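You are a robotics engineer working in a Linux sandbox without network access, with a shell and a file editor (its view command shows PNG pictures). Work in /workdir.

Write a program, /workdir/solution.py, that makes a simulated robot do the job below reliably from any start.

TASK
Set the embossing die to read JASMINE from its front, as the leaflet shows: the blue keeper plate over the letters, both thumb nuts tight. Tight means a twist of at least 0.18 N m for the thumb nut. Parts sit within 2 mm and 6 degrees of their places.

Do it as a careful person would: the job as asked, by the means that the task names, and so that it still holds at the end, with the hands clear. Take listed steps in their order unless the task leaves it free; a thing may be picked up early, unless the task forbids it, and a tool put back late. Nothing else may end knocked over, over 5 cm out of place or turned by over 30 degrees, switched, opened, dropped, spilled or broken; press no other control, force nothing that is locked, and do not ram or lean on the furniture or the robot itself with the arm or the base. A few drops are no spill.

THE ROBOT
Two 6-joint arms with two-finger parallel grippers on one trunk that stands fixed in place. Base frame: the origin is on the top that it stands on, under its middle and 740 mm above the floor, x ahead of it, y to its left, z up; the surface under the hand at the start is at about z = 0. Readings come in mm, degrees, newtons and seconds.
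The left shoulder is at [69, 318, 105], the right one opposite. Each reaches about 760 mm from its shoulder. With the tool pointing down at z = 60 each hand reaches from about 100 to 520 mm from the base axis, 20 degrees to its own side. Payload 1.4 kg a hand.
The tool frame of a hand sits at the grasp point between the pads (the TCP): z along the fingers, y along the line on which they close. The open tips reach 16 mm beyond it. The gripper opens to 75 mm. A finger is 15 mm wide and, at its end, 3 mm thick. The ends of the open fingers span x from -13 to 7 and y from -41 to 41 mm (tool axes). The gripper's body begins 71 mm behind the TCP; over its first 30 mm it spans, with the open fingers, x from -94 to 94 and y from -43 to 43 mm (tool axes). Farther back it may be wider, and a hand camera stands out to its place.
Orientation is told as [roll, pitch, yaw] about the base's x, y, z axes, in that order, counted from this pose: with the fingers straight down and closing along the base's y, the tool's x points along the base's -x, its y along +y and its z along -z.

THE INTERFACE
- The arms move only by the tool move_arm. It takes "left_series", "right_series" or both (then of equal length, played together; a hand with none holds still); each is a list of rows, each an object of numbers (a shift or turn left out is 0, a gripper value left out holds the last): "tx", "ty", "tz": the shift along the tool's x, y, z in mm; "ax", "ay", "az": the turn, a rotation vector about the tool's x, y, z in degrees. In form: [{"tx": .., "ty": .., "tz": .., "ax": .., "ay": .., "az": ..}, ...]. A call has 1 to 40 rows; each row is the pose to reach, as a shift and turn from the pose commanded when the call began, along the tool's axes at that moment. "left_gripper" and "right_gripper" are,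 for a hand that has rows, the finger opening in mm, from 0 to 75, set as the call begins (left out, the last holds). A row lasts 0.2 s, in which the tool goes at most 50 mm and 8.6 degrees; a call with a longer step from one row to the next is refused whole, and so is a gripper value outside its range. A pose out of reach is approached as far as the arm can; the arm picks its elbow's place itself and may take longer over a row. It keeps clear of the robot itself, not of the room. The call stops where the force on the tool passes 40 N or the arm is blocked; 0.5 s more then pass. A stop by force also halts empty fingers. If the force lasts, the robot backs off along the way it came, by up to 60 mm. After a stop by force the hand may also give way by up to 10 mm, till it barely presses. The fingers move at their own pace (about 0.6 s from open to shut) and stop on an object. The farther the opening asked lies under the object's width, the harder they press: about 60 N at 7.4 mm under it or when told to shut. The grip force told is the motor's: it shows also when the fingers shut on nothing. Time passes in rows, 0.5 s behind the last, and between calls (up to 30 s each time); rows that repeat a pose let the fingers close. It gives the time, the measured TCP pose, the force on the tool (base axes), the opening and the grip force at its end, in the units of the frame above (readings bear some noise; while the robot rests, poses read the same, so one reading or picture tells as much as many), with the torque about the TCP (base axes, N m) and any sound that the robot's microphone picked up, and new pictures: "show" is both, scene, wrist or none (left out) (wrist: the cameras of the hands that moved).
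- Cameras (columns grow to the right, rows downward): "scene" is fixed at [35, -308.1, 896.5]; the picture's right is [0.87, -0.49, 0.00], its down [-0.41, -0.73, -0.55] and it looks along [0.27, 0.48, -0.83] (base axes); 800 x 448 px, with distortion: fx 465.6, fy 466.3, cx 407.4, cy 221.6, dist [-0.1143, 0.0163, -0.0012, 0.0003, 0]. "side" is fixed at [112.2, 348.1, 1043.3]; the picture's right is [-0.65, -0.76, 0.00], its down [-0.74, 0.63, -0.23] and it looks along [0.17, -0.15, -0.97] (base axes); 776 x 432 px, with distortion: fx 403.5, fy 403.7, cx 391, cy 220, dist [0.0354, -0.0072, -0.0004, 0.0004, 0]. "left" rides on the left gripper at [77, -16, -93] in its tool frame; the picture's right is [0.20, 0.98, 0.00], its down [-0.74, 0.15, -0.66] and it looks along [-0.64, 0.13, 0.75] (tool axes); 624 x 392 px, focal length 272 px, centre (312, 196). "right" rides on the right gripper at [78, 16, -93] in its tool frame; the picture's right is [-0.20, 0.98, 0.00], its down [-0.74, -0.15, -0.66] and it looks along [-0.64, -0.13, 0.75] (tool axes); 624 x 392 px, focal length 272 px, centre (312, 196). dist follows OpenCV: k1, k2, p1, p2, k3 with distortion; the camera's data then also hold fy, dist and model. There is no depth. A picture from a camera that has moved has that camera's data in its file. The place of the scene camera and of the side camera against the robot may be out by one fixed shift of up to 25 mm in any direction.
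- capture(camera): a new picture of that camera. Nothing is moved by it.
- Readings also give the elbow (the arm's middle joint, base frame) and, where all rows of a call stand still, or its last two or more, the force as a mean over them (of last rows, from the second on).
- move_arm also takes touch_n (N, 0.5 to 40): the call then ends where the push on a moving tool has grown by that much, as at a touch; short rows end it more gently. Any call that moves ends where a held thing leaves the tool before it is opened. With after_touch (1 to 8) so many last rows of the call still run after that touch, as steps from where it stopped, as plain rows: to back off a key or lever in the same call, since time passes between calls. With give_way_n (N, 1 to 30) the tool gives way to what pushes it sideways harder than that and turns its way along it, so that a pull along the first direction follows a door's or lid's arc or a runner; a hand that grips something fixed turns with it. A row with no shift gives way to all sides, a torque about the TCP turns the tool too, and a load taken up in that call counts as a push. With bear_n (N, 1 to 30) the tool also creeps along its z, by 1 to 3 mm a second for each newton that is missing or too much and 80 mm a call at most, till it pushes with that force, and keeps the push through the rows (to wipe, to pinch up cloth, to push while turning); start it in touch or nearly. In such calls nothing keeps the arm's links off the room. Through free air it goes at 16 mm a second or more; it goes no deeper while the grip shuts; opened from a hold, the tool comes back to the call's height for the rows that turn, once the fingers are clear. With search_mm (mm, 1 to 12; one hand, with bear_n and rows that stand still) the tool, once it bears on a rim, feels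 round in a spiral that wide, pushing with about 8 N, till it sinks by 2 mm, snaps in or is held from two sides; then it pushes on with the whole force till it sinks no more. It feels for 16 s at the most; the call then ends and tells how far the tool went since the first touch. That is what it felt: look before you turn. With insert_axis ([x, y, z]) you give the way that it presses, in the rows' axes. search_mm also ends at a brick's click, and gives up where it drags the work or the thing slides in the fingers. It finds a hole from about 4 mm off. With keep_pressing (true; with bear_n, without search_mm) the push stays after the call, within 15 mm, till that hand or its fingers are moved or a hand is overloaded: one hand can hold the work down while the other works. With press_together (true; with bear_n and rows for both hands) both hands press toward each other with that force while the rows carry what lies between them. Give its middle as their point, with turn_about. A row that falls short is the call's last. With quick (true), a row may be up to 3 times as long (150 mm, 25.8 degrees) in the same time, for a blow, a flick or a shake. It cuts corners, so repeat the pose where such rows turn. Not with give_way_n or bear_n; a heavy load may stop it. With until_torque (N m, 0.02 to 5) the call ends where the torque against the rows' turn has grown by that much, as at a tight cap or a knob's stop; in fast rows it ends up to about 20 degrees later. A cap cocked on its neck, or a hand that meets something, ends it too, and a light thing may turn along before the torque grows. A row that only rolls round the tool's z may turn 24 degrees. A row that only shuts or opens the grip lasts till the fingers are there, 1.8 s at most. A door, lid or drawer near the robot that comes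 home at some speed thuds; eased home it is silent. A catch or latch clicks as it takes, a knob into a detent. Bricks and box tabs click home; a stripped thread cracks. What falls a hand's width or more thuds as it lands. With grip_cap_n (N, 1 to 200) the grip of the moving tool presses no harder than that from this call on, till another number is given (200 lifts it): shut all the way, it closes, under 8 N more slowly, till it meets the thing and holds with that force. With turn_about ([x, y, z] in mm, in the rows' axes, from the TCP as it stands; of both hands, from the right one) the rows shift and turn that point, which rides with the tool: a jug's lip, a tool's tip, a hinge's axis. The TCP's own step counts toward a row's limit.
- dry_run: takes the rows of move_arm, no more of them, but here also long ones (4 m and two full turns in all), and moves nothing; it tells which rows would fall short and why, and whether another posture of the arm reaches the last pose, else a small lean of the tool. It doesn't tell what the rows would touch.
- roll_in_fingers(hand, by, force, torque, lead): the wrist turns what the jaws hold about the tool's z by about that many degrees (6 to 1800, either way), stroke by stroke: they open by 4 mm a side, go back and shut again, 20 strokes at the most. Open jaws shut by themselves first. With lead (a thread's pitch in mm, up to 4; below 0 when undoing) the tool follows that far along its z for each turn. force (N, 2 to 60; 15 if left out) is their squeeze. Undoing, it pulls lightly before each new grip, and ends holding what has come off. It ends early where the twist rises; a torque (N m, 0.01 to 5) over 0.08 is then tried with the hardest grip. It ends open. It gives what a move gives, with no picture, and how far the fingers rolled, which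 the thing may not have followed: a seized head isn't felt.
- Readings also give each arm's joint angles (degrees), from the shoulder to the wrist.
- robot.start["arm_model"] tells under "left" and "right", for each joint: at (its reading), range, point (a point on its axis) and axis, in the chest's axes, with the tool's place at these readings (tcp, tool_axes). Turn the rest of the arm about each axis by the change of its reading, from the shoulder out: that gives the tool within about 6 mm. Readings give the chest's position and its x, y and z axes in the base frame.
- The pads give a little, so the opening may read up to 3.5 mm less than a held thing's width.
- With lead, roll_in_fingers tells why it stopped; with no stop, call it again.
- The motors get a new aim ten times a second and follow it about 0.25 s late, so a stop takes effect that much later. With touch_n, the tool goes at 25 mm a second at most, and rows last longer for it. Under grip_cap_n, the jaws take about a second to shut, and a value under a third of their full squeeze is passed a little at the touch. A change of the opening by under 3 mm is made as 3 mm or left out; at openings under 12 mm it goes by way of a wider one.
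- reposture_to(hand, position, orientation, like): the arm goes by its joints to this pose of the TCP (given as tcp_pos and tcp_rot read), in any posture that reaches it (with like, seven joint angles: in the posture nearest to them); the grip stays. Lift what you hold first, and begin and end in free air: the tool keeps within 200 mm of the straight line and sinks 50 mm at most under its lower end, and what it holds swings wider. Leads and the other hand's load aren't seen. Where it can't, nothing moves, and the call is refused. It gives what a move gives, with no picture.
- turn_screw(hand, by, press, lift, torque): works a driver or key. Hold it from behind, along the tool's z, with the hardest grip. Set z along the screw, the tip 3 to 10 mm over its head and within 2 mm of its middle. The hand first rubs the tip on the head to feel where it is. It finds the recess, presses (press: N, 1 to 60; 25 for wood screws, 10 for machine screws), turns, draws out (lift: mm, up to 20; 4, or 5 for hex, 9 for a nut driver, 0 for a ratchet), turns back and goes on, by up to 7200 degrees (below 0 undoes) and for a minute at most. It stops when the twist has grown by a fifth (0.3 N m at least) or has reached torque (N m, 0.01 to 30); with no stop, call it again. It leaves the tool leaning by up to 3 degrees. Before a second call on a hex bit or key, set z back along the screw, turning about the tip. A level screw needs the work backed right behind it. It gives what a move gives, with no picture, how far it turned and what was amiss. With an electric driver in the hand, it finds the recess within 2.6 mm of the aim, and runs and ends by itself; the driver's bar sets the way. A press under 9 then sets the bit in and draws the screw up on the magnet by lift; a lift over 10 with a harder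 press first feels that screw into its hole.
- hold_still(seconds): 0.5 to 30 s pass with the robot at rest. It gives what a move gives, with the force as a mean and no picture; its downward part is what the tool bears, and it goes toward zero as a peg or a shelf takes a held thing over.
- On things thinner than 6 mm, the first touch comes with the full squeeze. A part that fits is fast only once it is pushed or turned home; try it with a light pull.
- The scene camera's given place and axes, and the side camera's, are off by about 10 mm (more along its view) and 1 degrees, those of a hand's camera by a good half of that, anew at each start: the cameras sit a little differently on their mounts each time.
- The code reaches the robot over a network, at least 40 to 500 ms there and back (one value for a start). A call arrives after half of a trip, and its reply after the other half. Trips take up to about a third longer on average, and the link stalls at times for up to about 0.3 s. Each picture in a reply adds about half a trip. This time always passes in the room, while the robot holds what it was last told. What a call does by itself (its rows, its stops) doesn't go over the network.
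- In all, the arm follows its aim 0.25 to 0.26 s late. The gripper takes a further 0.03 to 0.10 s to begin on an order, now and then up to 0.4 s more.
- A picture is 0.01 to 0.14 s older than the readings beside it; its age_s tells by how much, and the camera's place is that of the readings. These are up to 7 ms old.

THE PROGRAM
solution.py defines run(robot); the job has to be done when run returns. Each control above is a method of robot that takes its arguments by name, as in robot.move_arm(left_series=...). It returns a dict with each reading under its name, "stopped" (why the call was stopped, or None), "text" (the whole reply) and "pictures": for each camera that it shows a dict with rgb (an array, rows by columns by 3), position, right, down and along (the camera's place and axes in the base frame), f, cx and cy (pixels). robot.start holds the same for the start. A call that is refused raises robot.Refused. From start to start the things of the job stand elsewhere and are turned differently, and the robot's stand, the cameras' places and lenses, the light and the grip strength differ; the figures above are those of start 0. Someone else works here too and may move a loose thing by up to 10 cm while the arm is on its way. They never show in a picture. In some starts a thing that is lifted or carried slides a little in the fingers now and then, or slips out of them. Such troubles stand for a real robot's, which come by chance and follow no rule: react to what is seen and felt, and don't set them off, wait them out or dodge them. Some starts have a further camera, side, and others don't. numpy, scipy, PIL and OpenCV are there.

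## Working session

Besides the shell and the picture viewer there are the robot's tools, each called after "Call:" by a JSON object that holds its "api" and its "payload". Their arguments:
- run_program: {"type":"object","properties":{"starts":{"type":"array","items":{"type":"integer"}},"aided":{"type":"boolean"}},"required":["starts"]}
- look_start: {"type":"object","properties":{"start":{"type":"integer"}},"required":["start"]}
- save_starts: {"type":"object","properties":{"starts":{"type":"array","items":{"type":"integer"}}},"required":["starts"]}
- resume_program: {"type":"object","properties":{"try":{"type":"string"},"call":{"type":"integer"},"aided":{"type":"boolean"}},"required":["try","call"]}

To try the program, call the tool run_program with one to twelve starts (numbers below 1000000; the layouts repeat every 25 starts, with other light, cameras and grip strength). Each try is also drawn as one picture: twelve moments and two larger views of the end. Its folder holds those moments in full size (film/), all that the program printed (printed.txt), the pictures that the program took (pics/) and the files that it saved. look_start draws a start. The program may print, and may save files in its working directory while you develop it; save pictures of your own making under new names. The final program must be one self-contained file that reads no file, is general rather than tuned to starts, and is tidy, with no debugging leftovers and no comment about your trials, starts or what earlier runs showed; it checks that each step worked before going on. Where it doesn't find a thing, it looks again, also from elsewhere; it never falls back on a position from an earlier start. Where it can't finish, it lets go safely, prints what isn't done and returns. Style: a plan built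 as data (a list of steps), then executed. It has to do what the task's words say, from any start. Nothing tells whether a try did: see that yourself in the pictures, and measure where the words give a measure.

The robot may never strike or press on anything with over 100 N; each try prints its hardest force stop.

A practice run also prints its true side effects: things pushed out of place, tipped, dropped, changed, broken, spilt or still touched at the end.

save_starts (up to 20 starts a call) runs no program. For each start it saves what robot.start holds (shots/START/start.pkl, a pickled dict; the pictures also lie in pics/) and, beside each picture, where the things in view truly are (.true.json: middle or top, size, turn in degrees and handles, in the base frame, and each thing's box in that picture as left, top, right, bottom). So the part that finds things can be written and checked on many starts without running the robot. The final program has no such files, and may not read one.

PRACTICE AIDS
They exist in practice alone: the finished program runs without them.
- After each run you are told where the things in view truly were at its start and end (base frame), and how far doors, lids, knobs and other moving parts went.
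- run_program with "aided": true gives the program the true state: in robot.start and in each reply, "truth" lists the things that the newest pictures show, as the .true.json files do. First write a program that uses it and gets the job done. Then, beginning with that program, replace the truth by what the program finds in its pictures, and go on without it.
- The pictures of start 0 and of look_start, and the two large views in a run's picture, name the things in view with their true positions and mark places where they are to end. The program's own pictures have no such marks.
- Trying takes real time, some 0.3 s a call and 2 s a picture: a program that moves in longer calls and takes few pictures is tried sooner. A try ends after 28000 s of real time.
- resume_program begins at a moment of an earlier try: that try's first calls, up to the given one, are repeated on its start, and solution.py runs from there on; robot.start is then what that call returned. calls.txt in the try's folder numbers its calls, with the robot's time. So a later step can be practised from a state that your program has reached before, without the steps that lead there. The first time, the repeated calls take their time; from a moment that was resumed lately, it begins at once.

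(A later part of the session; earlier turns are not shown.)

```bash
cd /workdir; cat src/60_grasp* src/65_fallen*
```

```text
# ---------------------------------------------------------------- ways to hold the parts

TIP = np.array([0.5, 0.0, 16.3])
WIDTHS = {"block": 18.0, "plate": 48.0, "nut": 28.4}
RIM_TILT, RIM_OPENING = 66.0, 22.0


def facing(yaw, tilt):
    """Tool axes with the fingers pointing down, and by tilt toward the direction yaw."""
    return rot((0, 0, yaw)) @ rot((0, -tilt, 0)) @ TOOL_DOWN


def pinch(yaw, tilt, ahead, height, at=(0, 0, 0)):
    """The tool's pose with its tip so far ahead of a point and so high above it."""
    axes = facing(yaw, tilt)
    return pose(at + rot((0, 0, yaw)) @ (ahead, 0, height) - axes @ TIP, axes)


def nut_pinch(yaw, tilt):
    return pinch(yaw, tilt, 0.13 * tilt - 2, 6.5 + 0.03 * tilt)


def grasps(kind):
    """The tool's poses in the part's own frame, and what each costs."""
    if kind == "block":
        found = [(pinch(yaw, tilt, 0.22 * tilt - 3.4, 14.5 + 0.03 * tilt), abs(tilt - 8) / 25)
                 for yaw in (0, 180) for tilt in (-10, 0, 8, 16, 24, 30, 35, 38, 40, 42, 44, 48, 52)]
    elif kind == "nut":
        found = [(nut_pinch(yaw, tilt), tilt / 25) for yaw in range(0, 360, 15) for tilt in (0, 10, 20, 28, 34, 40, 45)]
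    else:
        found = [(pinch(yaw, tilt, 0.08 * tilt - 1, 2 + 0.08 * tilt), tilt / 25)
                 for yaw in (0, 180) for tilt in (0, 8, 16, 24, 30, 35, 40, 44)]
    return np.array([grasp for grasp, _ in found]), np.array([cost for _, cost in found])


def fetching_grasps(kind):
    """Grasps that serve only to bring a part nearer: across a block, or with one finger under a rim
    and the other on top, where the hand lies nearly flat and reaches farthest."""
    if kind == "block":
        tools = [pinch(yaw, tilt, 0.22 * tilt - 3.4, 14.5 + 0.03 * tilt)
                 for yaw in (90, 270) for tilt in range(0, 51, 10)]
        return np.array(tools), np.tile(np.arange(6) * 0.4, 2)
    if kind == "nut":
        found = [(yaw, RIM_TILT + more, rot((0, 0, yaw)) @ (-9.5 - more / 3, 0, 3.5), 3 + more)
                 for yaw in range(0, 360, 5) for more in (0, 3)]
    else:
        found = [(end + turn, RIM_TILT, rot((0, 0, end)) @ (-108, -0.3 * turn, -9), 3 + abs(turn) / 30)
                 for end in (0, 180) for turn in range(-50, 51, 10)]
    tools = [pinch(yaw, tilt, 0, 0, lower_tip - RIM_OPENING / 2 * facing(yaw, tilt)[:, 0])
             @ pose(axes=rot((0, 0, roll))) for yaw, tilt, lower_tip, _ in found for roll in (-90, 90)]
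    return np.array(tools), np.repeat([cost for *_, cost in found], 2)


def tilt_of(tools):
    return np.degrees(np.arccos(np.clip(-tools[..., 2, 2], -1, 1)))


def by_rim(tools):
    return np.abs(tools[..., 2, 1]) > 0.6


def above(tools, height):
    """The poses from which these grasps are reached; a rim is reached from behind."""
    return shifted(tools, height * UP - 32 * by_rim(tools)[..., None] * tools[..., :3, 2] * (1, 1, 0))


def awkwardness(hand, tools, opening=None, ignore=(), lift=35.0, wary=0.0):
    """How awkward it is to work at each of these tool poses and above it; infinite where it cannot be done.
    Without an opening, only the joints count."""
    joints = hand.aim(np.stack([tools, above(tools, lift)]).reshape(2, -1, 4, 4))
    leeway = hand.leeway(joints).min(0)
    room = np.where(leeway > 2, 9.0, -1.0)
    if opening is not None and (leeway > 2).any():
        room[leeway > 2] = np.minimum(*[hand.room(postures[leeway > 2], opening, ignore=ignore, alone=True, wary=wary)
                                        for postures in joints]) + 1
    cost = np.where(room >= 0, 5 / np.maximum(leeway, 2) + 1 / (np.maximum(room, 0) + 0.7), np.inf)
    return cost.reshape(tools.shape[:-2])


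def between_pads(hold, kind):
    """The part's pose in the tool's frame once the pads have centred it and squared it up."""
    axis = np.argmax(np.abs(hold[1, :3]))
    normal, pivot = hold[:3, axis] * np.sign(hold[1, axis]), apply(inverse(hold), TIP)
    pivot[axis] = MIDDLES[kind] * (axis == 2)
    if kind == "nut" and axis < 2:
        normal, pivot = (0, 1, 0) - hold[1, 2] * hold[:3, 2], np.array([0, 0, 12.0])
    axes = rot(np.degrees(np.cross(normal, (0, 1, 0)))) @ hold[:3, :3]
    return pose(apply(hold, pivot) * (1, 0, 1) - axes @ pivot, axes)


def vantages(hand, point, distances, steepness=0.3):
    """Tool poses from which the hand's camera has the point in view, best first, with their costs."""
    spots = [apply(hand.mount, distance * np.array(ray))
             for distance in distances for ray in ((0, -0.24, 0.97), (0, 0, 1))]
    axes = np.array([facing(yaw, tilt) for yaw in range(0, 360, 15) for tilt in (-15, 0, 12, 24, 36, 46)])
    tools = np.concatenate([pose(point - axes @ spot, axes) for spot in spots])
    joints, eyes = hand.aim(tools), (tools @ hand.mount)[:, :3, 3]
    leeway, away = hand.leeway(joints), np.linalg.norm(eyes - point, axis=1)
    steep = (eyes[:, 2] - point[2]) / away
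    keep = (leeway > 5) & (steep > steepness) & (tools[:, 2, 3] > 65)
    if keep.any():
        keep[keep] = hand.room(joints[keep], 75, alone=True) > 10 + 7 * hand.doubt
    for thing in hand.things:
        if thing.kind in ("leaflet", "stand") and keep.any():
            keep[keep] = ~thing.hides(eyes[keep], point)
    costs = (4 / leeway + 2.5 * (1 - steep) + away / 150 + np.abs(joints - hand.joints).max(1) / 200)[keep]
    return tools[keep][np.argsort(costs)], np.sort(costs)


# ---------------------------------------------------------------- parts that have fallen

FLOORS = {"tray": (140, 68, 4.0), "die": (*DIE_HALF, 0.0), "plate": (*PLATE_HALF, PLATE_TOP)}  # half sizes and top
SWING = (-40, -34, -26, -15, 0, 15, 26, 34, 40, 45)  # the tilts at which the hand works close to the bench top


def floor_at(things, point):
    """The height of the topmost flat thing under a point."""
    return max((thing.pose[2, 3] + FLOORS[thing.kind][2] for thing in things if thing.kind in FLOORS
                and (np.abs(apply(inverse(thing.pose), point)[:2]) < FLOORS[thing.kind][:2]).all()), default=0.0)


def ink_shown(view, where):
    """How much of a letter shows at the head of a block."""
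    points = np.vstack([patch(6, 7, z, step=1.0) for z in (27.5, 29.5)])
    points = points[~behind_boxes(points, apply(inverse(where), view.camera[:3, 3]), BLOCK_BOXES)]
    return min(1.0, np.sqrt(view.looks("ink", apply(where, points)).sum()) / 4) if len(points) else 0.0


def fit_stances(view, kind, place, hidden):
    """The best fit of a block or a nut that lies any way up on the top at a place, and its merit."""
    shape, shifts = block_shape() if kind == "block" else nut_shape, grid(*[np.arange(-12, 13, 1.5)] * 2, 0)
    fits = []
    for turn, height, _ in STANCES[kind]:
        guesses = []
        for yaw in range(0, 360 if 0 < norm(turn) < 180 else {"block": 180, "nut": 1}[kind], 15):
            where = lying(kind, rot(yaw * UP) @ rot(turn), place + height * UP)
            samples = placed(shape(apply(inverse(where), view.camera[:3, 3]), view), where)
            strengths = edge_strength(view, samples, shifts)
            guesses.append((strengths.max(), shifted(where, shifts[np.argmax(strengths)])))
        fits += [fit([view], shape, where, (6, 6, 2, 4, 4, 8), (5, 4, 3, 2, 2), hidden, 1.0)
                 for _, where in sorted(guesses, key=lambda guess: -guess[0])[:4]]
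    merits = [found.merit() + (25 * ink_shown(view, found.pose) if kind == "block" else 0) for found in fits]
    return fits[np.argmax(merits)], max(merits)


def fit_fallen(view, thing, others, near, span, hidden):
    """The plausible fits, best first, of a part that may lie anyhow within span of a place."""
    if thing.kind == "plate":
        guesses = [where @ pose((x, 0, 0)) for z in (0, 16, 32) for x in (0, -20, 20) for _, where in
                   search([view], PATTERNS["plate"], np.r_[near[:2], z], span, 2.5, np.arange(0, 180, 4))]
        found = max((fit([view], plate_shape, guess, (15, 15, 10, 8, 5, 4), (14, 10, 8, 7, 5, 3.5, 2.5, 2), hidden, 1.5)
                     for guess in guesses), key=Fit.merit)
        return [found] if found.share > 0.55 and found.count > 120 else []
    view = copy.deepcopy(view)
    for other in others:
        if other.kind == thing.kind:
            view.strike(view.project(apply(other.pose, corners_of(SOLIDS[other.kind]))))
        for x in POCKETS if (other.kind, thing.kind) == ("die", "block") else ():
            view.strike(view.project(apply(other.pose, grid((x - 9, x + 9), (-13, 13), 0))))
    eye, fits = view.camera[:3, 3], []
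    for score, blob in search([view], PATTERNS[f"fallen {thing.kind}"], np.r_[near[:2], 12], span, 2, [0], 4, 25):
        def on_ray(level):
            return eye + (blob[:3, 3] - eye) * (eye[2] - level - 12) / (eye[2] - 12) - 12 * UP
        on_bench = view.looks("table", on_ray(0) + ring(24, 60, 0)).mean() > 0.3
        fits += [fit_stances(view, thing.kind, on_ray(level), hidden) for level in
                 {floor_at(others, on_ray(z)) for z in (0, DIE_TOP)} if score > 0.15 and (level or on_bench)]
    return [found for found, _ in sorted(fits, key=lambda pair: -pair[1]) if found.share > 0.55 and found.count > 30
            and all(other.distance(apply(found.pose, MIDDLES[thing.kind] * UP)) > 2 for other in others)]


def nearest_twin(thing, where):
    """Of the poses that look just like this one: the nearest to the thing's own."""
    twins = where @ flat(0, 0, 0, np.arange(0, 360, 2 if thing.kind == "nut" else 180))
    return twins[np.argmin(np.linalg.norm(gap(thing.pose, twins)[:, 3:], axis=1))]


def toppled_grasps(thing, floor):
    """Sets of the tool's poses in a toppled part's own frame, one for each direction of closing, with their costs."""
    axes, middle = thing.pose[:3, :3], thing.middle
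    headings = [np.degrees(np.arctan2(y, x)) for x, y, z in axes.T[::-2] if abs(z) < 0.75][:1]
    for yaw in np.add.outer(headings or [0], np.arange(0, 360, 30 if thing.kind == "nut" else 90)).ravel():
        closing = np.abs(facing(yaw, 0)[:, 1] @ axes)
        square = max(closing[2], np.hypot(*closing[:2]) if thing.kind == "nut" else closing.max())
        if square > 0.9:
            tools = np.array([pinch(yaw, tilt, 0.07 * tilt, max(-4, floor + 2.8 + 0.1 * abs(tilt) - middle[2]), middle)
                              for tilt in SWING])
            yield inverse(thing.pose) @ tools, np.abs(SWING) / 40 + 40 * (1 - square)


def righting_attitudes(kind, grasp):
    """The poses over a spot in which a part can be let go so that it settles in a stance, with their costs."""
    def folded(up):
        return (*np.abs(up[:2]), up[2]) if kind == "block" else (0, np.hypot(*up[:2]), up[2])

    for tilt, (turn, height, grasps_left) in itertools.product(SWING, STANCES[kind]):
        axes = facing(0, tilt) @ grasp[:3, :3].T
        lean = np.degrees(np.arccos(min(1, np.dot(folded(axes[2]), folded(rot(turn)[2])))))
        attitude = lying(kind, rot(-yaw_of(axes) * UP) @ axes, (height + lean / 7) * UP)
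        balls = np.vstack([FINGER_BALLS, HAND_BALLS])
        if lean < (15 if grasps_left else 22) and (apply(attitude @ grasp, balls[:, :3])[:, 2] > balls[:, 3]).all():
            yield attitude, 8 * grasps_left + lean / 9 + (tilt / 35) ** 2
```

```bash
cd /workdir; cat src/70_bench*
```

```text
# ---------------------------------------------------------------- finding out what lies where

WORD, SYMMETRIC = "JASMINE", "SINO"
REACHED = (np.array([330.0, 100.0]), (560, 620))  # the middle and the half size of the area that is searched
ALL_YAWS = {"die": np.arange(0, 180, 4), "tray": np.arange(0, 180, 4), "plate": np.arange(0, 180, 4), "nut": [0],
            "block": [0, 45, 90, 135]}


def levelled(where, level):
    return flat(*where[:2, 3], level, yaw_of(where))


def pointing(where, direction):
    """The pose or its half turn: the one whose x axis points more along the direction."""
    return where @ flat(0, 0, 0, 180 * (np.sum(where[:3, 0] * direction) < 0))


def best_fit(view, shape, guesses, spread, reaches, hidden, noise):
    """The best fit from several level guesses, leaving out those that end up leaning."""
    fits = [fit([view], shape, guess, spread, reaches, hidden, noise) for guess in guesses]
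    return max(fits, key=lambda found: (lean_of(found.pose) < 2 + 2.5 * spread[3], found.merit()))


def filled_die_shape(parts):
    """The shape of the die with these blocks, and perhaps the plate, on their seats."""
    blocks = [part for part in parts if part.kind == "block"]

    def shape(eye, view):
        samples = die_shape(eye, view)
        if len(parts) > len(blocks):
            samples = np.vstack([samples[~behind_boxes(samples[:, :3], eye, PLATE_BOXES, 0.7)], plate_shape(eye, view)])
        for block in blocks:
            samples = samples[~Thing("block", block.seat).hides(samples[:, :3], eye)]
        letters = [placed(letter_edges(block.letter, eye - block.seat[:3, 3]), shifted(block.seat, UP))
                   for block in blocks]
        return np.vstack([samples, *letters])
    return shape


class Bench:
    """The things on the bench and the arms that look for them."""

    def __init__(self, robot):
        self.robot, self.things = robot, [Thing("stand", pose())]
        self.hands = left, right = [Hand(robot, side, self.things) for side in SIDES]
        left.other, right.other = right, left
        self.calibration = Calibration(self.hands)
        self.views = {name: self.without_arms(View(picture))
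                      for name, picture in robot.start["pictures"].items() if name not in SIDES}
        self.glimpses, self.faces = [], {}

    def all(self, kind):
        return [thing for thing in self.things if thing.kind == kind]

    def block(self, letter):
        return next((block for block in self.all("block") if block.letter == letter), None)

    @property
    def die(self):
        return self.all("die")[0]

    # -------- the fixed cameras

    def without_arms(self, view):
        for hand in self.hands:
            centres, radii = hand.balls(hand.joints)
            centres = apply(inverse(view.camera), centres[0])
            for pixel, size in zip(view.pixels(centres), view.focal[0] * (radii + 8) / np.maximum(centres[:, 2], 100)):
                cv2.circle(view.clear, (int(pixel[0]), int(pixel[1])), int(size), 0, -1)
        return view

    def refresh_views(self):
        for hand in self.hands:
            hand.park()
        for name, view in self.views.items():
            self.views[name] = self.without_arms(View(self.robot.capture(camera=name)["pictures"][name], view.camera))

    def candidates(self, kind, count=1):
        """The likeliest places [(score, pose, camera)] of a kind of thing."""
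        centre, span = np.r_[REACHED[0], LEVELS[kind][0]], REACHED[1]
        step = 2.5 if kind in ("nut", "block") else 5
        found = [(score, where, name) for name, view in self.views.items()
                 for score, where in search([view], PATTERNS[kind], centre, span, step, ALL_YAWS[kind], count)]
        return sorted(found, key=lambda candidate: -candidate[0])

    def find_leaflet(self, margin):
        """The leaflet stands facing the die."""
        views = list(self.views.values())
        found = [search(views, PATTERNS["leaflet"], np.r_[REACHED[0], 0], REACHED[1], 8, yaw + np.arange(0, 30, 3))[0]
                 for yaw in range(0, 360, 30)]
        sights = [apply(inverse(where), self.die.pose[:3, 3]) for _, where in found]
        found = [candidate for candidate, (x, y, _) in zip(found, sights) if -y > 0.6 * abs(x) + 100]
        self.things[:] = [thing for thing in self.things if thing.kind != "leaflet"]
        if found:
            self.things.append(Thing("leaflet", max(found, key=lambda candidate: candidate[0])[1], margin))

    def survey(self):
        """A first, rough place for everything."""
        del self.things[1:]
        for kind in ("die", "tray", "plate"):
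            found = self.candidates(kind)
            self.things.append(Thing(kind, found[0][1], 50))
            self.glimpses += [(self.things[-1], where, name) for _, where, name in found]
        self.find_leaflet(60)

    def correct_cameras(self):
        """Set the fixed cameras right by the things that a hand's camera has found since."""
        ends = np.array([(-110, 0, 0), (110, 0, 0)])
        for name, view in self.views.items():
            pairs = [(apply(seen, ends * np.sign(seen[:3, 0] @ thing.pose[:3, 0])), apply(thing.pose, ends))
                     for thing, seen, camera in self.glimpses if camera == name and not thing.margin]
            pairs = [pair for pair in pairs if np.linalg.norm(pair[0] - pair[1], axis=1).max() < 90]
            if pairs:
                seen, true = np.concatenate(pairs, 1)
                pixels, told = view.project(seen), view.camera

                def misses(step):
                    return np.r_[(view.pixels(apply(inverse(moved(told, step)), true)) - pixels).ravel() / 2,
                                 step / (20, 20, 20, 1, 1, 1)]
                view.camera = moved(told, least_squares(misses, np.zeros(6), loss="soft_l1").x)
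        self.glimpses = []

    # -------- the hands' cameras

    def hider(self, *seen):
        """A test for points that lie behind loose things other than those to be seen."""
        things = [thing for thing in self.things if thing.kind in WIDTHS and thing not in seen and not thing.margin]
        return lambda points, eye: np.any([np.zeros(len(points), bool)]
                                          + [thing.hides(points, eye) for thing in things], 0)

    def level_of(self, kind, where):
        if kind in STANCES:
            return 4.0 * (self.all("tray")[0].distance(np.r_[where[:2, 3], 2]) <= 0)
        return min(LEVELS[kind], key=lambda z: abs(z - where[2, 3]))

    def learn(self, hand, thing, found):
        """Take a sighting in; gives the thing's pose as this hand has to reckon with it here."""
        seen = inverse(hand.tool) @ found.pose
        level = self.level_of(thing.kind, found.pose)
        self.calibration.add(hand, found, level, thing.kind == "die")
        thing.pose, thing.margin = levelled(hand.tool @ seen, level), 0
        if thing.kind == "plate" and level:
            self.things[:] = [other for other in self.things if other.kind != "rest"]
            self.things.append(Thing("rest", levelled(thing.pose, 0)))
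        if thing.kind == "die":
            thing.pose = flat(*self.calibration.die[:2], DIE_TOP, self.calibration.die[2])
            for part in self.things:
                part.pose = part.pose if part.seat is None else thing.pose @ part.seat
        return hand.tool @ seen

    def see_die(self, hand, view):
        """The die's pose as this view shows it; the expected one if the view tells nothing."""
        parts = [part for part in self.things if part.seat is not None and part.kind != "nut"]
        spread = hand.doubt * np.array([2, 2, 1.2, 0.4, 0.4, 0.4])
        starts = [((0, 0, 0), (10, 7, 5, 3.5, 2.5, 2))] + [(start, (4, 3, 2, 2)) for start in
                                                           ((0, 0, 0), (2, 0, 0), (-2, 0, 0), (0, 2, 0), (0, -2, 0))]
        shape, hidden = filled_die_shape(parts), self.hider(*parts)
        found = max((fit([view], shape, self.die.pose, spread, reaches, hidden, 1.0, start)
                     for start, reaches in starts), key=Fit.merit)
        return self.learn(hand, self.die, found) if found.share > 0.5 and found.count > 60 else self.die.pose

    def spot(self, hand, view, thing, near, span, turn=None):
        """The thing's pose if it shows within span of a place and within turn of its yaw, else None."""
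        if thing.fallen:
            return self.spot_fallen(hand, view, thing, near, span)
        kind, doubt = thing.kind, hand.doubt
        pattern = PATTERNS[thing.letter or kind]
        yaws = ALL_YAWS[kind] if kind != "block" else np.arange(0, 360, 8)
        if turn is not None and kind != "nut":
            yaws = yaw_of(thing.pose) + np.arange(-turn, turn + 1, 3)
        step = {"block": 0.7, "nut": 1.5}.get(kind, 2.5)
        others = [other.pose[:2, 3] for other in self.all(kind) if other is not thing and not other.margin]
        places = [(score, where) for level in LEVELS[kind] for score, where in search(
            [view], pattern, np.r_[near[:2], level], span, step, yaws, 1 if span < 30 else 3, 25)
            if score > (0.16 if kind == "tray" else 0.25) and all(norm(other - where[:2, 3]) > 14 for other in others)]
        if kind == "tray":
            if not places:
                return None
            thing.pose, thing.margin = places[0][1], 0
            return thing.pose
        if kind == "block":
            places = [place for place in places if self.reads_as(view, place[1], thing.letter)]
        guesses = [levelled(where, self.level_of(kind, where)) for _, where in places]
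        if kind != "block" or thing.letter in SYMMETRIC:
            guesses = [pointing(where, thing.pose[:3, 0]) for where in guesses]
        if doubt > 2:
            guesses = [shifted(guess, z * UP) for guess in guesses for z in (-12, 0, 12)]
        if kind == "die" and not thing.margin:
            leans = (0, -3, 3, -6, 6) if doubt > 2 else (0,)
            guesses += list(view.camera @ pose(axes=rot(grid(leans, leans, 0))) @ inverse(view.camera) @ thing.pose)
        if not guesses:
            return None
        spread, noise = np.array([15, 15, 3 * doubt, doubt, doubt, 0.1 if kind == "nut" else 4]), 0.5
        if kind == "plate":
            spread, noise = 0.45 * spread, 1.5
        reaches = (6, 5, 3.5, 2.5, 2) if kind == "block" else (14, 10, 8, 7, 5, 3.5, 2.5, 2)
        found = best_fit(view, thing.shape(), guesses, spread, reaches, self.hider(thing), noise)
        if kind in ("die", "plate"):
            guesses = [found.pose @ pose((x, 0, 0)) for x in (-40, -20, -10, 0, 10, 20, 40)]
            found = best_fit(view, thing.shape(), guesses, spread, reaches[2:], self.hider(thing), noise)
        if found.share < 0.55 or found.count < (25 if kind in ("block", "nut") else 150):
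            return None
        return self.learn(hand, thing, found)

    def spot_fallen(self, hand, view, thing, near, span):
        """The same for a part that may have fallen; it no longer counts as such if it stands as it should."""
        others = [other for other in self.things if other is not thing and not other.margin]
        for found in fit_fallen(view, thing, others, near, span, self.hider(thing)):
            level, lean = (0, 2.5) if thing.kind == "plate" else (self.level_of(thing.kind, found.pose), 9)
            if lean_of(found.pose) > lean or abs(found.pose[2, 3] - level) > 5:
                thing.pose, thing.margin, thing.fallen = nearest_twin(thing, found.pose), 0, True
                return thing.pose
            was_fallen, thing.fallen = thing.fallen, False
            where = self.spot(hand, view, thing, found.pose[:3, 3], 10)
            if where is not None:
                return where
            thing.fallen = was_fallen
        return None

    def see_again(self, hand, thing, where):
        """The pose of a thing that was just seen, now from close by; None if it is gone."""
        view, spread = hand.look(), np.array([1.2, 1.2, 1.2, 0.6, 0.6, 0.1 if thing.kind == "nut" else 1])
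        starts = grid([0], (0, -2.5, 2.5), 0) if thing.kind == "plate" else np.outer((0, -4, 4, -8, 8), UP)
        if thing.fallen:
            spread = np.array([3, 3, 2, 2, 2, 2])
            starts = grid(*[(0, -3.5, 3.5, -7, 7)] * 2, 0) @ where[:3, :3]
        found = max((fit([view], thing.shape(), where, spread, (8, 6, 5, 3.5, 2.5, 2)[2 * thing.fallen:],
                         self.hider(thing), 1.0, start) for start in starts), key=Fit.merit)
        return found.pose if found.share > 0.33 and norm(gap(where, found.pose)[:3]) < 11 else None

    @staticmethod
    def letter_scores(view, where, turns=(0, 180)):
        """For each letter: how well it shows at a place, and its best pose there."""
        yaws = np.add.outer(yaw_of(where) + np.array(turns), (-3, 0, 3)).ravel()
        return {letter: search([view], PATTERNS[letter], where[:3, 3], 4, 0.6, yaws)[0] for letter in STROKES}

    def reads_as(self, view, where, letter, turns=(0, 90, 180, 270)):
        """Seen aslant, the walls of a raised letter fatten it, so a fatter one may score a little higher."""
        scores = {name: score for name, (score, _) in self.letter_scores(view, where, turns).items()}
        return scores[letter] > max(0.25, max(scores.values()) - 0.08)

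    def read_tray(self):
        """Find the blocks in the tray, and tell which is which."""
        tray, slots = self.all("tray")[0], []
        self.seek(tray)
        unseen = patch(108, 36, 33, step=12)
        for x in (-65, 65, 0):
            wanted = apply(tray.pose, unseen[np.abs(unseen[:, 0] - x) < (70 if x else 110)])
            hand, view = self.look_at(wanted.mean(0), (150, 190, 240), wanted) if len(wanted) > 3 else (None, None)
            if hand is None:
                continue
            points = apply(tray.pose, unseen)
            far = np.linalg.norm(points - view.camera[:3, 3], axis=1) > 270
            unseen = unseen[far | (view.looks("clear", points) < 0.5)]
            for score, where in search([view], PATTERNS["block"], tray.pose[:3, 3] + 4 * UP, 160, 1.5,
                                       [yaw_of(tray.pose)], 16, 24):
                if score > 0.3 and self.level_of("block", where):
                    slots.append(self.letter_scores(view, where))
        slots.sort(key=lambda slot: -max(score for score, _ in slot.values()))
        places = np.array([max(slot.values(), key=lambda found: found[0])[1][:2, 3] for slot in slots])
        slots = [slot for k, slot in enumerate(slots) if (np.linalg.norm(places[:k] - places[k], axis=1) > 18).all()]
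        gone = [block.letter for block in self.all("block") if block.seat is not None or block.pose[2, 3] < 1]
        letters = [letter for letter in STROKES if letter not in gone]
        scores = np.array([[slot[letter][0] for letter in letters] for slot in slots]).reshape(-1, len(letters))
        found = {letters[j]: slots[i][letters[j]][1] for i, j in zip(*linear_sum_assignment(-scores ** 3))
                 if scores[i, j] > 0.25}
        upright = sum(where[:3, 0] for letter, where in found.items() if letter not in SYMMETRIC)
        for letter in letters:
            if letter in found or letter in WORD:
                if self.block(letter) is None:
                    self.things.append(Thing("block", shifted(tray.pose, 4 * UP), letter=letter))
                block = self.block(letter)
                block.pose, block.margin = found.get(letter, block.pose), 0 if letter in found else 1
                if letter in SYMMETRIC:
                    block.pose = pointing(block.pose, upright)

    def look_at(self, point, distances, wanted=()):
        """Bring the best placed hand's camera before a point, with many of the wanted points in view;
        gives the hand and its view."""
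        options = []
        for hand in self.hands:
            tools, costs = vantages(hand, point, distances)
            if len(tools) and not hand.load:
                shares = hand.sees(tools, wanted) if len(wanted) else 0
                costs = costs - 4 * shares + 0.3 * hand.parked + hand.doubt / 3
                options += zip(costs, itertools.repeat(hand), tools)
        for _, hand, tool in sorted(options, key=lambda option: option[0])[:30:6]:
            with contextlib.suppress(Unreachable):
                return hand, hand.look_from(tool)
        return None, None

    def leads(self, thing, places, unseen):
        """Where to look for a thing: where it was, round there, where the fixed cameras suggest, then ever farther."""
        last = thing.pose[:3, 3].copy()
        yield last
        for turn in range(22):
            if turn == 2 * thing.fallen and thing.kind != "block":
                self.refresh_views()
                known = [other.pose[:2, 3] for other in self.all(thing.kind) if other is not thing and not other.margin]
                yield from [where[:3, 3] for _, where, _ in self.candidates(thing.kind, 3 + len(known))
                            if all(norm(place - where[:2, 3]) > 25 for place in known)][:4]
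            nearest = np.argmin(np.linalg.norm(places - last, axis=1) + 1e4 * ~unseen)
            unseen[nearest] = False
            yield places[nearest]

    def seek(self, thing):
        distances = {"block": (150, 190, 240), "nut": (150, 200, 260, 320, 400)}.get(thing.kind, (250, 300, 350, 420))
        places = grid(range(-120, 820, 25), range(-480, 760, 25), 12)
        unseen = self.all("stand")[0].distance(places) > 0
        for turn, lead in enumerate(self.leads(thing, places, unseen)):
            near = unseen & (np.linalg.norm(places - lead, axis=1) < 95)
            wanted = places[near] if turn or thing.fallen else apply(thing.pose, corners_of(SOLIDS[thing.kind]))
            hand, view = self.look_at(np.r_[lead[:2], 25], distances, wanted)
            if hand is None:
                unseen &= ~near
                continue
            if self.spot(hand, view, thing, lead, 150) is not None:
                return hand
            may_have_toppled = thing.kind in STANCES and not thing.fallen
            if may_have_toppled and self.spot_fallen(hand, view, thing, lead, 150) is not None:
                return hand
            shown = np.min([view.looks("clear", places + step) for step in grid((-12, 12), (-12, 12), 0)], 0) > 0.5
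            unseen &= ~shown | self.die.hides(places, view.camera[:3, 3]) | (np.abs(places - lead).max(1) > 140)
        raise Trouble(f"the {thing} is nowhere to be seen")

    def find_again(self, thing):
        """A thing is not where it was; a block may have gone along with its tray."""
        thing.margin = 1
        if thing.kind == "block" and thing.pose[2, 3] > 1 and not thing.fallen:
            self.read_tray()

    def calibrate(self, hand):
        """Look at the die from postures far apart, which tells the arm's errors."""
        been = []
        for k in range(9):
            spots = [(0, (250, 300, 350))] if len(been) < 2 else [(x, (180, 220, 260)) for x in (-40, 40)]
            tools = np.concatenate([vantages(hand, apply(self.die.pose, (x, 0, 0)), away, 0.45)[0]
                                    for x, away in spots])
            if len(been) == 6 or not len(tools):
                break
            shares = hand.sees(tools, apply(self.die.pose, patch(135, 30, 0, step=15)))
            tools = tools[shares >= min(0.88, shares.max() - 0.1)]
            changes = (hand.aim(tools)[:, None] - np.reshape(been, (-1, 6))) * (1, 1, 1, 1, 1, 0.5)
            order = np.argsort(-np.linalg.norm(changes, axis=2).min(1, initial=1e3), kind="stable")
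            try:
                view = hand.look_from(tools[order[5 * (k - len(been)) % len(order)]])
            except Unreachable:
                continue
            where = self.spot(hand, view, self.die, self.die.pose[:3, 3], 28 if len(been) > 2 else 70, 9)
            if where is not None:
                been.append(hand.joints)
                self.note_faces(view, inverse(hand.tool @ hand.mount) @ where)
                hand.doubt = (3, 3, 2, 1.5, 1, 1)[len(been) - 1]

    def note_faces(self, view, die):
        """Note how red the middle of each long face of the die looks; die is its pose in the camera's axes."""
        eye = inverse(die)[:3, 3]
        for side in (-1, 1):
            if side * eye[1] - DIE_HALF[1] > 0.2 * norm(eye):
                label = np.array([(x, side * DIE_HALF[1], z) for x in range(-20, 21, 2) for z in range(-17, -6, 2)])
                pixels = view.pixels(apply(die, label))
                if view.sample(view.clear, pixels).mean() > 0.6:
                    self.faces[side] = max(self.faces.get(side, 0), view.sample(view.map("red"), pixels).mean())

    def find_front(self):
        """The front is the long face with the red label."""
        for side in (-1, 1):
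            if side not in self.faces and max(self.faces.values(), default=0) < 0.1:
                hand, view = self.look_at(apply(self.die.pose, (0, side * 90, 20)), (160, 210))
                if hand:
                    self.note_faces(view, inverse(view.camera) @ self.die.pose)
        if not self.faces:
            raise Trouble("the front of the die cannot be seen")
        return max((-1, 1), key=lambda side: self.faces.get(side, 0.1))

    def free_spots(self, thing):
        """Level poses on the bare bench top where a thing can be set down, and how much room it has there."""
        places = grid(range(-60, 720, 30), range(-400, 660, 30), 0)
        spots = flat(places[:, :1], places[:, 1:2], 0, np.arange(0, 360, 30) + 0 * places[:, :1]).reshape(-1, 4, 4)
        balls = thing.balls()
        centres = apply(spots, balls[:, :3]) + 60 * UP
        others = [Thing(other.kind, shifted(other.pose, 60 * UP), other.margin)
                  for other in self.things if other is not thing]
        around = apply(spots, np.vstack([balls[::3, :3] * (1, 1, 0) + step for step in grid((-22, 22), (-22, 22), 0)]))
        bare = np.max([view.looks("table", around) for view in self.views.values()], 0)
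        room = clearance(centres, balls[:, 3], others) * (bare.mean(1) > 0.7)
        return spots[room > 24], room[room > 24]
```

```bash
cd /workdir; cat src/80_job*
```

```text
# ---------------------------------------------------------------- choosing a hand and a grasp

DETOUR = {"block": 4.0, "plate": 7.0, "nut": 7.0}  # a single grasp that costs more may be given up for two


class Move:
    """A hand, its grasp in the part's frame, and the pose that the part is taken to: a seat on the die or a spot."""

    def __init__(self, cost, hand, grasp, goal, final):
        self.cost, self.hand, self.grasp, self.goal, self.final = cost, hand, grasp, goal, final


def wide_opening(thing, grasp):
    if thing.toppled:
        return 11 + np.ptp(corners_of(SOLIDS[thing.kind]), axis=0) @ grasp[:3, 1] ** 2
    return RIM_OPENING if by_rim(grasp) else min(75.0, WIDTHS[thing.kind] + 19 + 8 * (thing.kind == "plate"))


def taking_costs(hand, thing, tools, own):
    """A nut that seems just beyond reach is worth a closer look."""
    opening, tools = wide_opening(thing, tools[0]), thing.pose @ tools
    short = by_rim(tools) & (hand.leeway(hand.aim(tools)) <= 2) & (thing.kind == "nut")
    tools = np.where(short[:, None, None], above(tools, 0), tools)
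    return own + 10 * short + hand.doubt / 2 + awkwardness(hand, tools, opening, [thing])


def putting_costs(bench, hand, thing, seats, tools):
    """A hand that tilts much has its camera low, where it judges distance badly.
    The plate is not turned end for end without need."""
    tilting = np.minimum(np.maximum(tilt_of(tools) - 26, 0) / 7, 2.5) ** 2 * (thing.kind != "nut")
    turning = 2.0 * (seats[:, None, 0, 0] < 0) * (thing.kind == "plate")
    return (awkwardness(hand, bench.die.pose @ seats[:, None] @ tools, WIDTHS[thing.kind], [thing], 50)
            + hand.doubt / 2 + tilting + turning)


def direct_move(bench, thing, seats):
    """The best move that takes a part to one of its seats in one grasp."""
    tools, own = grasps(thing.kind)
    moves = []
    for hand in bench.hands:
        costs = taking_costs(hand, thing, tools, own) + putting_costs(bench, hand, thing, seats, tools)
        seat, k = np.unravel_index(np.argmin(costs), costs.shape)
        cost = np.inf if thing.fallen else costs[seat, k] + 0.2 * hand.parked
        moves.append(Move(cost, hand, tools[k], seats[seat], True))
    return min(moves, key=lambda move: move.cost)


def first_grasps(bench, thing):
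    """The ways [(cost, hand, grasp, attitude)] to take a part and hold it over a spot so that it can be let go."""
    if thing.toppled:
        sets = list(toppled_grasps(thing, floor_at(bench.things, thing.middle)))
    else:
        sets = [grasps(thing.kind), fetching_grasps(thing.kind)]
    holder = [[(0, hand, inverse(hand.hold))] for hand in bench.hands if hand.load is thing]
    ways = []
    for options in holder or [cheapest(zip(taking_costs(hand, thing, *kinds), itertools.repeat(hand), kinds[0]))
                              for hand in bench.hands for kinds in sets]:
        for cost, hand, grasp in options:
            finger_under = pose(12.5 * UP * (thing.kind == "plate") * by_rim(grasp))
            ways += [(cost + more, hand, grasp, attitude) for attitude, more in
                     (righting_attitudes(thing.kind, grasp) if thing.toppled else [(finger_under, 0)])]
    return cheapest(ways, 40)


def cheapest(options, count=10):
    return sorted((option for option in options if np.isfinite(option[0])), key=lambda option: option[0])[:count]


def head_away(hand, poses):
    """A part on its side is easiest to stand up when its head points at the arm."""
    outward = poses[:, :2, 3] - hand.base[:2]
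    return 3 * (poses[:, :2, 2] * outward).sum(1) / np.linalg.norm(outward, axis=1)


def stopover_move(bench, thing, seats, roughly=False, avoided=()):
    """The best move to a spot on the bench from where a second grasp takes the part to its seat.
    Roughly, only its cost is wanted."""
    tools, own = grasps(thing.kind)
    firsts = first_grasps(bench, thing)
    seconds = [(*option, pose()) for hand in bench.hands for option in cheapest(
        zip(own + putting_costs(bench, hand, thing, seats, tools).min(0), itertools.repeat(hand), tools))]
    if not firsts or not seconds:
        raise Trouble(f"the {thing} is out of reach" if seconds else f"the place of the {thing} is out of reach")
    if roughly:
        least = sum(min(option[0] for option in options) for options in (firsts, seconds))
        return Move(least + 3, None, None, None, False)

    def costs(options, spots, checked):
        return np.array([cost + head_away(hand, spots @ attitude) + awkwardness(
            hand, spots @ attitude @ grasp, wide_opening(thing, grasp) if checked else None, [thing], 45, 12)
                         for cost, hand, grasp, attitude in options])

    spots, room = bench.free_spots(thing)
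    detours = np.linalg.norm(spots[:, :3, 3] - thing.pose[:3, 3], axis=1) / 400 + np.maximum(55 - room, 0) / 50
    for other in avoided:
        detours[np.linalg.norm(spots[:, :3, 3] - other.pose[:3, 3], axis=1) < 330] = np.inf
    hopes = costs(firsts, spots, False).min(0) + costs(seconds, spots, False).min(0) + detours
    order = np.argsort(hopes)[:np.isfinite(hopes).sum()]
    for start in range(0, len(order), 150):
        some = order[start:start + 150]
        first = costs(firsts, spots[some], True)
        total = first.min(0) + costs(seconds, spots[some], True).min(0) + detours[some]
        if np.isfinite(total.min()):
            _, hand, grasp, attitude = firsts[np.argmin(first[:, np.argmin(total)])]
            return Move(total.min(), hand, grasp, spots[some[np.argmin(total)]] @ attitude, False)
    raise Trouble(f"there is no room to set the {thing} down")


def choose_move(bench, thing, seats, roughly=False):
    moves = [direct_move(bench, thing, seats)]
    if moves[0].cost > DETOUR[thing.kind]:
        with contextlib.suppress(*[Trouble] * bool(np.isfinite(moves[0].cost))):
            moves.append(stopover_move(bench, thing, seats, roughly))
    return min(moves, key=lambda move: move.cost)


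def pocket_seat(k):
    return flat(POCKETS[k], 0, -POCKET_DEPTH)


def seats_of(bench, thing):
    """The poses, in the die's frame, that a part may end in."""
    if thing.kind == "block":
        return pocket_seat(WORD.index(thing.letter))[None]
    if thing.kind == "plate":
        return flat(0, 0, 0, np.array([0, 180]))
    taken = [nut.seat[0, 3] for nut in bench.all("nut") if nut.seat is not None]
    return flat(next(x for x in STUDS if x not in taken), 0, PLATE_TOP, np.arange(0, 360, 15))


def letter_order(bench):
    """The word's blocks, beginning at the end that leaves the fingers more room in the tray and on the die."""
    def cost(blocks):
        total, poses = 0, [block.pose for block in blocks]
        for block in blocks:
            try:
                total += choose_move(bench, block, seats_of(bench, block), roughly=True).cost
            except Trouble:
                total += 100
            block.pose = bench.die.pose @ seats_of(bench, block)[0]
        for block, where in zip(blocks, poses):
            block.pose = where
        return total
    blocks = [bench.block(letter) for letter in WORD]
    return min((blocks, blocks[::-1]), key=cost)


# ---------------------------------------------------------------- handling the parts

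# Heights above its seat at which a part first meets the die, and at which it is home or safely on its way.
ENTRY = {"block": 10.0, "plate": 26.5, "nut": 18.5}
HOME = {"block": 0.0, "plate": 0.0, "nut": 9.0}
RUB = 1.5
# Where a part may have got to between the pads (two shifts and a pitch), and how freely a fit may move it from there.
SLIDES = ([((x, z, 0), (5, 0.3, 5, 0.3, 1, 0.3)) for x in (0, -5, 5) for z in (0, 5)]
          + [((0, 0, pitch), (2, 0.3, 2, 0.3, 6, 0.3)) for pitch in (0, -10, 10)])
# Where to try, back along the camera's line of sight and across it, in steps that suit each part's play.
TRIES = [(0, 0), (-1, 0), (1, 0), (0, 1), (0, -1), (-2, 0), (2, 0), (-1, -1), (1, 1), (-1, 1), (1, -1), (-3, 0), (3, 0)]
STEPS = {"block": (1.5, 1.2), "plate": (-1.5, 1.2), "nut": (2.2, 1.6)}


def lowest(hand, tool):
    """The height of the held part's lowest point at a pose of the tool."""
    balls = hand.load.balls()
    return (apply(tool @ hand.hold, balls[:, :3])[:, 2] - balls[:, 3]).min() + 3


def well_held(hand):
    if hand.load.toppled:
        return 10 < hand.width < 33
    kind, grasp = hand.load.kind, inverse(hand.hold)
    if by_rim(grasp):
        return 6 < hand.width < 14.5
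    return abs(hand.width + 0.5 - (16.0 if kind == "block" and abs(grasp[0, 1]) > 0.7 else WIDTHS[kind])) < 3


def check_grip(hand):
    if not well_held(hand):
        raise Trouble(f"the {hand.load} is not held as it should be")


def see_held(hand):
    """Check on the part in the fingers, and note it if it has slid; gives the view."""
    view = hand.look()
    check_grip(hand)
    shape, turn = hand.load.shape(held=True), np.kron(np.eye(2), hand.tool[:3, :3])

    def refit(guess, spread, reaches):
        prior = turn @ np.diag(np.array(spread) ** -2.0) @ turn.T
        return fit([view], shape, hand.tool @ guess, prior, reaches, noise=1.5)

    found = refit(hand.hold, (0.6, 0.3, 0.6, 0.3, 1, 0.3), (4, 3, 2))
    if hand.load.kind == "plate":
        found = max((refit(hand.hold @ pose((x, 0, 0)), (2, 0.3, 0.6, 0.3, 1, 0.3), (4, 3, 2))
                     for x in (0, -5, 5, -10, 10)), key=Fit.merit)
    middle = pose(TIP - (0, 0, 5))
    slid = max((refit(middle @ nudge(np.array([x, 0, z, 0, pitch, 0])) @ inverse(middle) @ hand.hold,
                      spread, (8, 6, 5, 3.5, 2.5, 2)) for (x, z, pitch), spread in SLIDES), key=Fit.merit)
    if slid.share > max(found.share + 0.2, 0.5) and slid.count > 1.5 * found.count:
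        found = slid
    if found.share > 0.35:
        hand.hold = inverse(hand.tool) @ found.pose
    hand.load.pose = hand.tool @ hand.hold
    return view


def let_go(hand, where, opening):
    hand.load.pose, hand.load = where, None
    hand.grip(opening)


def withdraw(hand, tool):
    """Take the open fingers away from a part that stands on its own."""
    if by_rim(tool):
        hand.glide(shifted(tool, 2 * UP), 5)
        hand.glide(above(tool, 2), 3)
    hand.glide(hand.eased(above(tool, 40)), 8)


def sight(bench, thing, move):
    """Bring the open hand above a part; gives the part's pose as seen from there, or None."""
    hand, tool, opening = move.hand, thing.pose @ move.grasp, wide_opening(thing, move.grasp)
    height = 35 + 2.5 * max(0, tilt_of(tool) - 28) * (not by_rim(tool))
    for more in (0, 25):
        camera = above(tool, height + more) @ hand.mount
        _, down, along = apply(inverse(camera), thing.middle)
        camera = camera @ pose(axes=rot((max(0, np.degrees(np.arctan2(-down, along)) - 22), 0, 0)))
        hand.travel(hand.eased(camera @ inverse(hand.mount), 60), opening=75 if thing.toppled else opening)
        where = bench.spot(hand, hand.look(), thing, thing.pose[:3, 3], 20, 9)
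        if where is not None:
            return where
    return None


def close_in(bench, thing, move, where):
    """Bring the open fingers down beside a part, or before its rim; gives its pose as seen from there, or None."""
    hand = move.hand
    for stage in range(3):
        tool = above(where @ move.grasp, 1.5 * by_rim(where @ move.grasp))
        if stage and norm(gap(hand.tool, tool)[:3]) < 2:
            break
        if not stage and (thing.toppled or norm(gap(hand.tool, tool)[:2]) > 4):
            hand.glide(hand.eased(shifted(tool, 33 * UP)), 6, opening=wide_opening(thing, move.grasp))
        hand.glide(tool, 6)
        hand.settle(tool, 1.0, 1.2, 2)
        where = bench.see_again(hand, thing, where) if hand.tool[2, 3] < tool[2, 3] + 8 else None
        if where is None:
            hand.rise(35)
            break
    return where


def take(bench, thing, move):
    """Pick a part up. Gives False, with the part's place corrected or put in doubt, if it has to be planned anew."""
    hand, grasp, expected, toppled = move.hand, move.grasp, thing.pose, thing.toppled
    where = sight(bench, thing, move)
    if where is not None:
        changed = thing.toppled != toppled or norm(gap(expected, thing.pose)) > 12
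        if changed or np.isinf(awkwardness(hand, thing.pose @ grasp, None, lift=25)):
            return False
        where = close_in(bench, thing, move, where)
    if where is None:
        bench.find_again(thing)
        return False
    tool = where @ grasp
    for share in (0.4, -0.06) if by_rim(tool) else ():
        hand.glide(hand.eased(shifted(tool, (above(tool, 0) - tool)[:3, 3] * share), 9), 2, press=2)
    hand.grip(0)
    hand.load, hand.hold, hand.source = thing, between_pads(inverse(hand.tool) @ where, thing.kind), where
    if not well_held(hand):
        let_go(hand, thing.pose, wide_opening(thing, grasp))
        withdraw(hand, tool)
        thing.margin = 1
        return False
    hand.glide(hand.eased(above(tool, 40 + max(0, where[2, 3] - lowest(hand, tool)))), 6)
    check_grip(hand)
    return True


def set_down(hand, move):
    """Put the held part on a spot of the bench."""
    thing = hand.load
    tool = move.goal @ (move.grasp if by_rim(hand.tool) else inverse(hand.hold))
    droop = max(0, -lowest(hand, tool))
    hand.travel(hand.eased(shifted(tool, (droop + 35) * UP)))
    if hand.width < 5:
        raise Trouble(f"the {thing} has slipped from the fingers")
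    hand.glide(shifted(tool, min(droop, 8) * UP), 4, press=2)
    opening = RIM_OPENING if by_rim(tool) else hand.width + 12
    let_go(hand, move.goal if thing.toppled else levelled(move.goal, 0), opening)
    thing.margin, thing.fallen = 1, thing.toppled
    withdraw(hand, tool)


def sink(hand, tool):
    """Go down toward a pose with a tremor."""
    turns = np.arange(8)[:, None]
    way = shifted(tool, np.maximum(0, 1 - (turns + 1) / 5) * (hand.tool[2, 3] - tool[2, 3]) * UP)
    hand.drive(np.vstack([hand.aim(way) + TREMOR * (-1) ** turns, hand.aim(tool)]))


def rub(hand, tool, radius, sway):
    """Bear down lightly at a pose with a tremor, circling round it and swaying about the vertical."""
    turns = np.arange(16)[:, None]
    angles = turns * np.pi / 8
    steps = np.c_[radius * np.cos(angles), radius * np.sin(angles), np.zeros((16, 3)), sway * np.sin(2 * angles)]
    hand.drive(np.vstack([hand.aim(moved(tool, steps)) + TREMOR * (-1) ** turns, hand.aim(tool)]), press=RUB)


def work_in(hand, tool, kind):
    """Work the held part down toward a pose of the tool; gives whether it got home."""
    radii, stuck, height = [1.5, 3], False, hand.tool[2, 3] - tool[2, 3]
    while height > HOME[kind] + 1.5 and (radii or not stuck):
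        if stuck:
            rub(hand, shifted(tool, height * UP), radii.pop(0), 1.0 * (kind == "plate"))
        else:
            sink(hand, shifted(tool, max(min(height, ENTRY[kind]) - 5, HOME[kind] - 2.5) * UP))
        before, height = height, hand.tool[2, 3] - tool[2, 3]
        stuck = height > min(before, ENTRY[kind]) - 2.5
        if not stuck:
            tool, radii = pose(np.r_[hand.tool[:2, 3], tool[2, 3]], tool[:3, :3]), [1, 2, 3, 2, 3]
    return height < HOME[kind] + 3


def insert(bench, move):
    """Bring the held part onto its seat on the die, and let go of it there."""
    hand, seat = move.hand, move.goal
    thing, die = hand.load, bench.die.pose
    entry = ENTRY[thing.kind]

    def target(height, aside=(0, 0)):
        tool = die @ seat @ inverse(hand.hold)
        return shifted(tool, rot(yaw_of(tool) * UP) @ (*aside, height))

    hand.travel(hand.eased(target(entry + 22)))
    die = bench.see_die(hand, see_held(hand))
    for aside in np.multiply(TRIES, STEPS[thing.kind]):
        hand.glide(target(entry + 5, aside), 5)
        for _ in range(2):
            hand.settle(target(entry + 5, aside), 0.7, 2, 2)
            die = bench.see_die(hand, see_held(hand))
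            if norm(gap(hand.tool, target(0, aside))[:2]) < 1.2:
                break
        if work_in(hand, target(0, aside), thing.kind):
            check_grip(hand)
            thing.seat, thing.fallen = seat, False
            let_go(hand, bench.die.pose @ seat, WIDTHS[thing.kind] + 9)
            return hand.rise(45)
        hand.glide(target(entry + 12), 5)
    raise Trouble(f"the {thing} does not go onto its seat")


def bring(bench, thing):
    """Fetch a part and seat it, by way of the bench top where one grasp cannot do both."""
    for _ in range(9):
        if thing.seat is not None:
            return
        if thing.margin:
            bench.seek(thing)
        move = choose_move(bench, thing, seats_of(bench, thing))
        if take(bench, thing, move):
            if move.final:
                insert(bench, move)
                return
            set_down(move.hand, move)
    raise Trouble(f"the {thing} cannot be picked up")


def check_if_seated(bench, thing):
    """A block or a nut that has slipped right above its seat may have dropped onto it."""
    seat = seats_of(bench, thing)[0]
    place = (bench.die.pose @ seat)[:3, 3]
    if thing.kind == "plate" or norm(place[:2] - thing.pose[:2, 3]) > 14:
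        return
    hand, view = bench.look_at(place + 20 * UP, (150, 190, 240))
    if hand:
        where = bench.see_die(hand, view) @ seat
        if bench.reads_as(view, where, thing.letter, [0]) if thing.letter else height_on_stud(view, where) is not None:
            thing.pose, thing.seat, thing.margin, thing.fallen = bench.die.pose @ seat, seat, 0, False


# ---------------------------------------------------------------- screwing a nut down

TIGHT, STROKE_GRIP, STROKE_OPENING = 0.3, 24.0, 42.0


def stroke_poses(bench, nut):
    """The hand and the tool's poses, in the die's frame, for the longest clockwise stroke round a stud."""
    yaws, options = np.arange(720, 0, -5.0), []
    for hand, tilt in itertools.product(bench.hands, (0, 10, 20, 28, 34, 40, 45)):
        tools = flat(*nut.seat[:3, 3] + UP, yaws) @ nut_pinch(0, tilt)
        joints = hand.aim(bench.die.pose @ tools)
        free = hand.leeway(joints) > 7
        if free.any():
            free[free] = hand.room(joints[free], STROKE_OPENING, ignore=[nut], alone=True) > 2
        runs = [list(run) for good, run in itertools.groupby(range(len(yaws)), free.__getitem__) if good]
        options += [(5 * len(run) - tilt - 20 * hand.doubt, hand, tools[run]) for run in runs if len(run) > 5]
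    if not options:
        raise Trouble("no hand can turn the nut")
    return max(options, key=lambda option: option[0])[1:]


def height_on_stud(view, seat):
    """How high a nut stands above this pose; None if there is no nut."""
    spread = (0.4, 0.4, 6, 0.2, 0.2, 0.1)
    found = max((fit([view], nut_shape, shifted(seat, z * UP), spread, (6, 5, 3.5, 2.5, 2), noise=2.0)
                 for z in (0, 3, 6, 9, 12)), key=Fit.merit)
    return (inverse(seat) @ found.pose)[2, 3] if found.share > 0.4 else None


def nut_height(bench, hand, nut):
    """The die's pose, and how high the nut stands above its seat."""
    view = hand.look()
    die = bench.see_die(hand, view)
    return die, height_on_stud(view, die @ nut.seat)


def tighten(hand, die, tools):
    """Turn slowly with the hardest grip; gives whether the nut has resisted as a tight one does."""
    hand.follow(np.array([hand.joints, hand.aim(die @ tools[0])]))
    hand.grip(0)
    postures = hand.aim(die @ tools[:9])
    stopped = hand.drive(np.vstack([between(a, b, 2.5)[1:] for a, b in zip(postures, postures[1:])]),
                         may_stop=True, until_torque=TIGHT)
    hand.grip(STROKE_OPENING)
    return bool(stopped) and "torque" in stopped


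def turn_nut(hand, die, tools, degrees):
    """Turn stroke by stroke with a light grip; gives whether the nut has resisted, and at which pose the hand is."""
    postures = hand.aim(die @ tools)

    def nearest():
        return np.argmin(np.abs(postures - hand.joints).sum(1))

    for _ in range(degrees // (5 * len(tools)) + 1):
        hand.follow(np.vstack([hand.joints, postures[nearest()::-1]]))
        hand.settle(die @ tools[0], 1.5, 1.5, 1)
        hand.grip(STROKE_GRIP)
        stopped = hand.follow(postures, may_stop=True, until_torque=0.15)
        hand.grip(STROKE_OPENING)
        if stopped:
            break
    return bool(stopped), nearest()


def screw_down(bench, nut):
    hand, tools = stroke_poses(bench, nut)
    for at in (len(tools) // 2, 0, len(tools) - 1):
        hand.travel(hand.eased(shifted(bench.die.pose @ tools[at], 30 * UP)), opening=STROKE_OPENING)
        die, height = nut_height(bench, hand, nut)
        if height is not None:
            break
    else:
        nut.seat, nut.margin = None, 1
        raise Trouble("the nut is not on its stud")
    resisted = False
    for _ in range(9):
        hand.glide(die @ tools[at], 6)
        if resisted if height is None else height < (2 if resisted else 0.6):
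            at = max(0, min(at, len(tools) - 9))
            if tighten(hand, die, tools[at:]) and tighten(hand, die, tools[at:]):
                return hand.rise(40)
        resisted, at = turn_nut(hand, die, tools, 700)
        hand.rise(30)
        die, height = nut_height(bench, hand, nut)
    raise Trouble("the nut does not come down tight")
```

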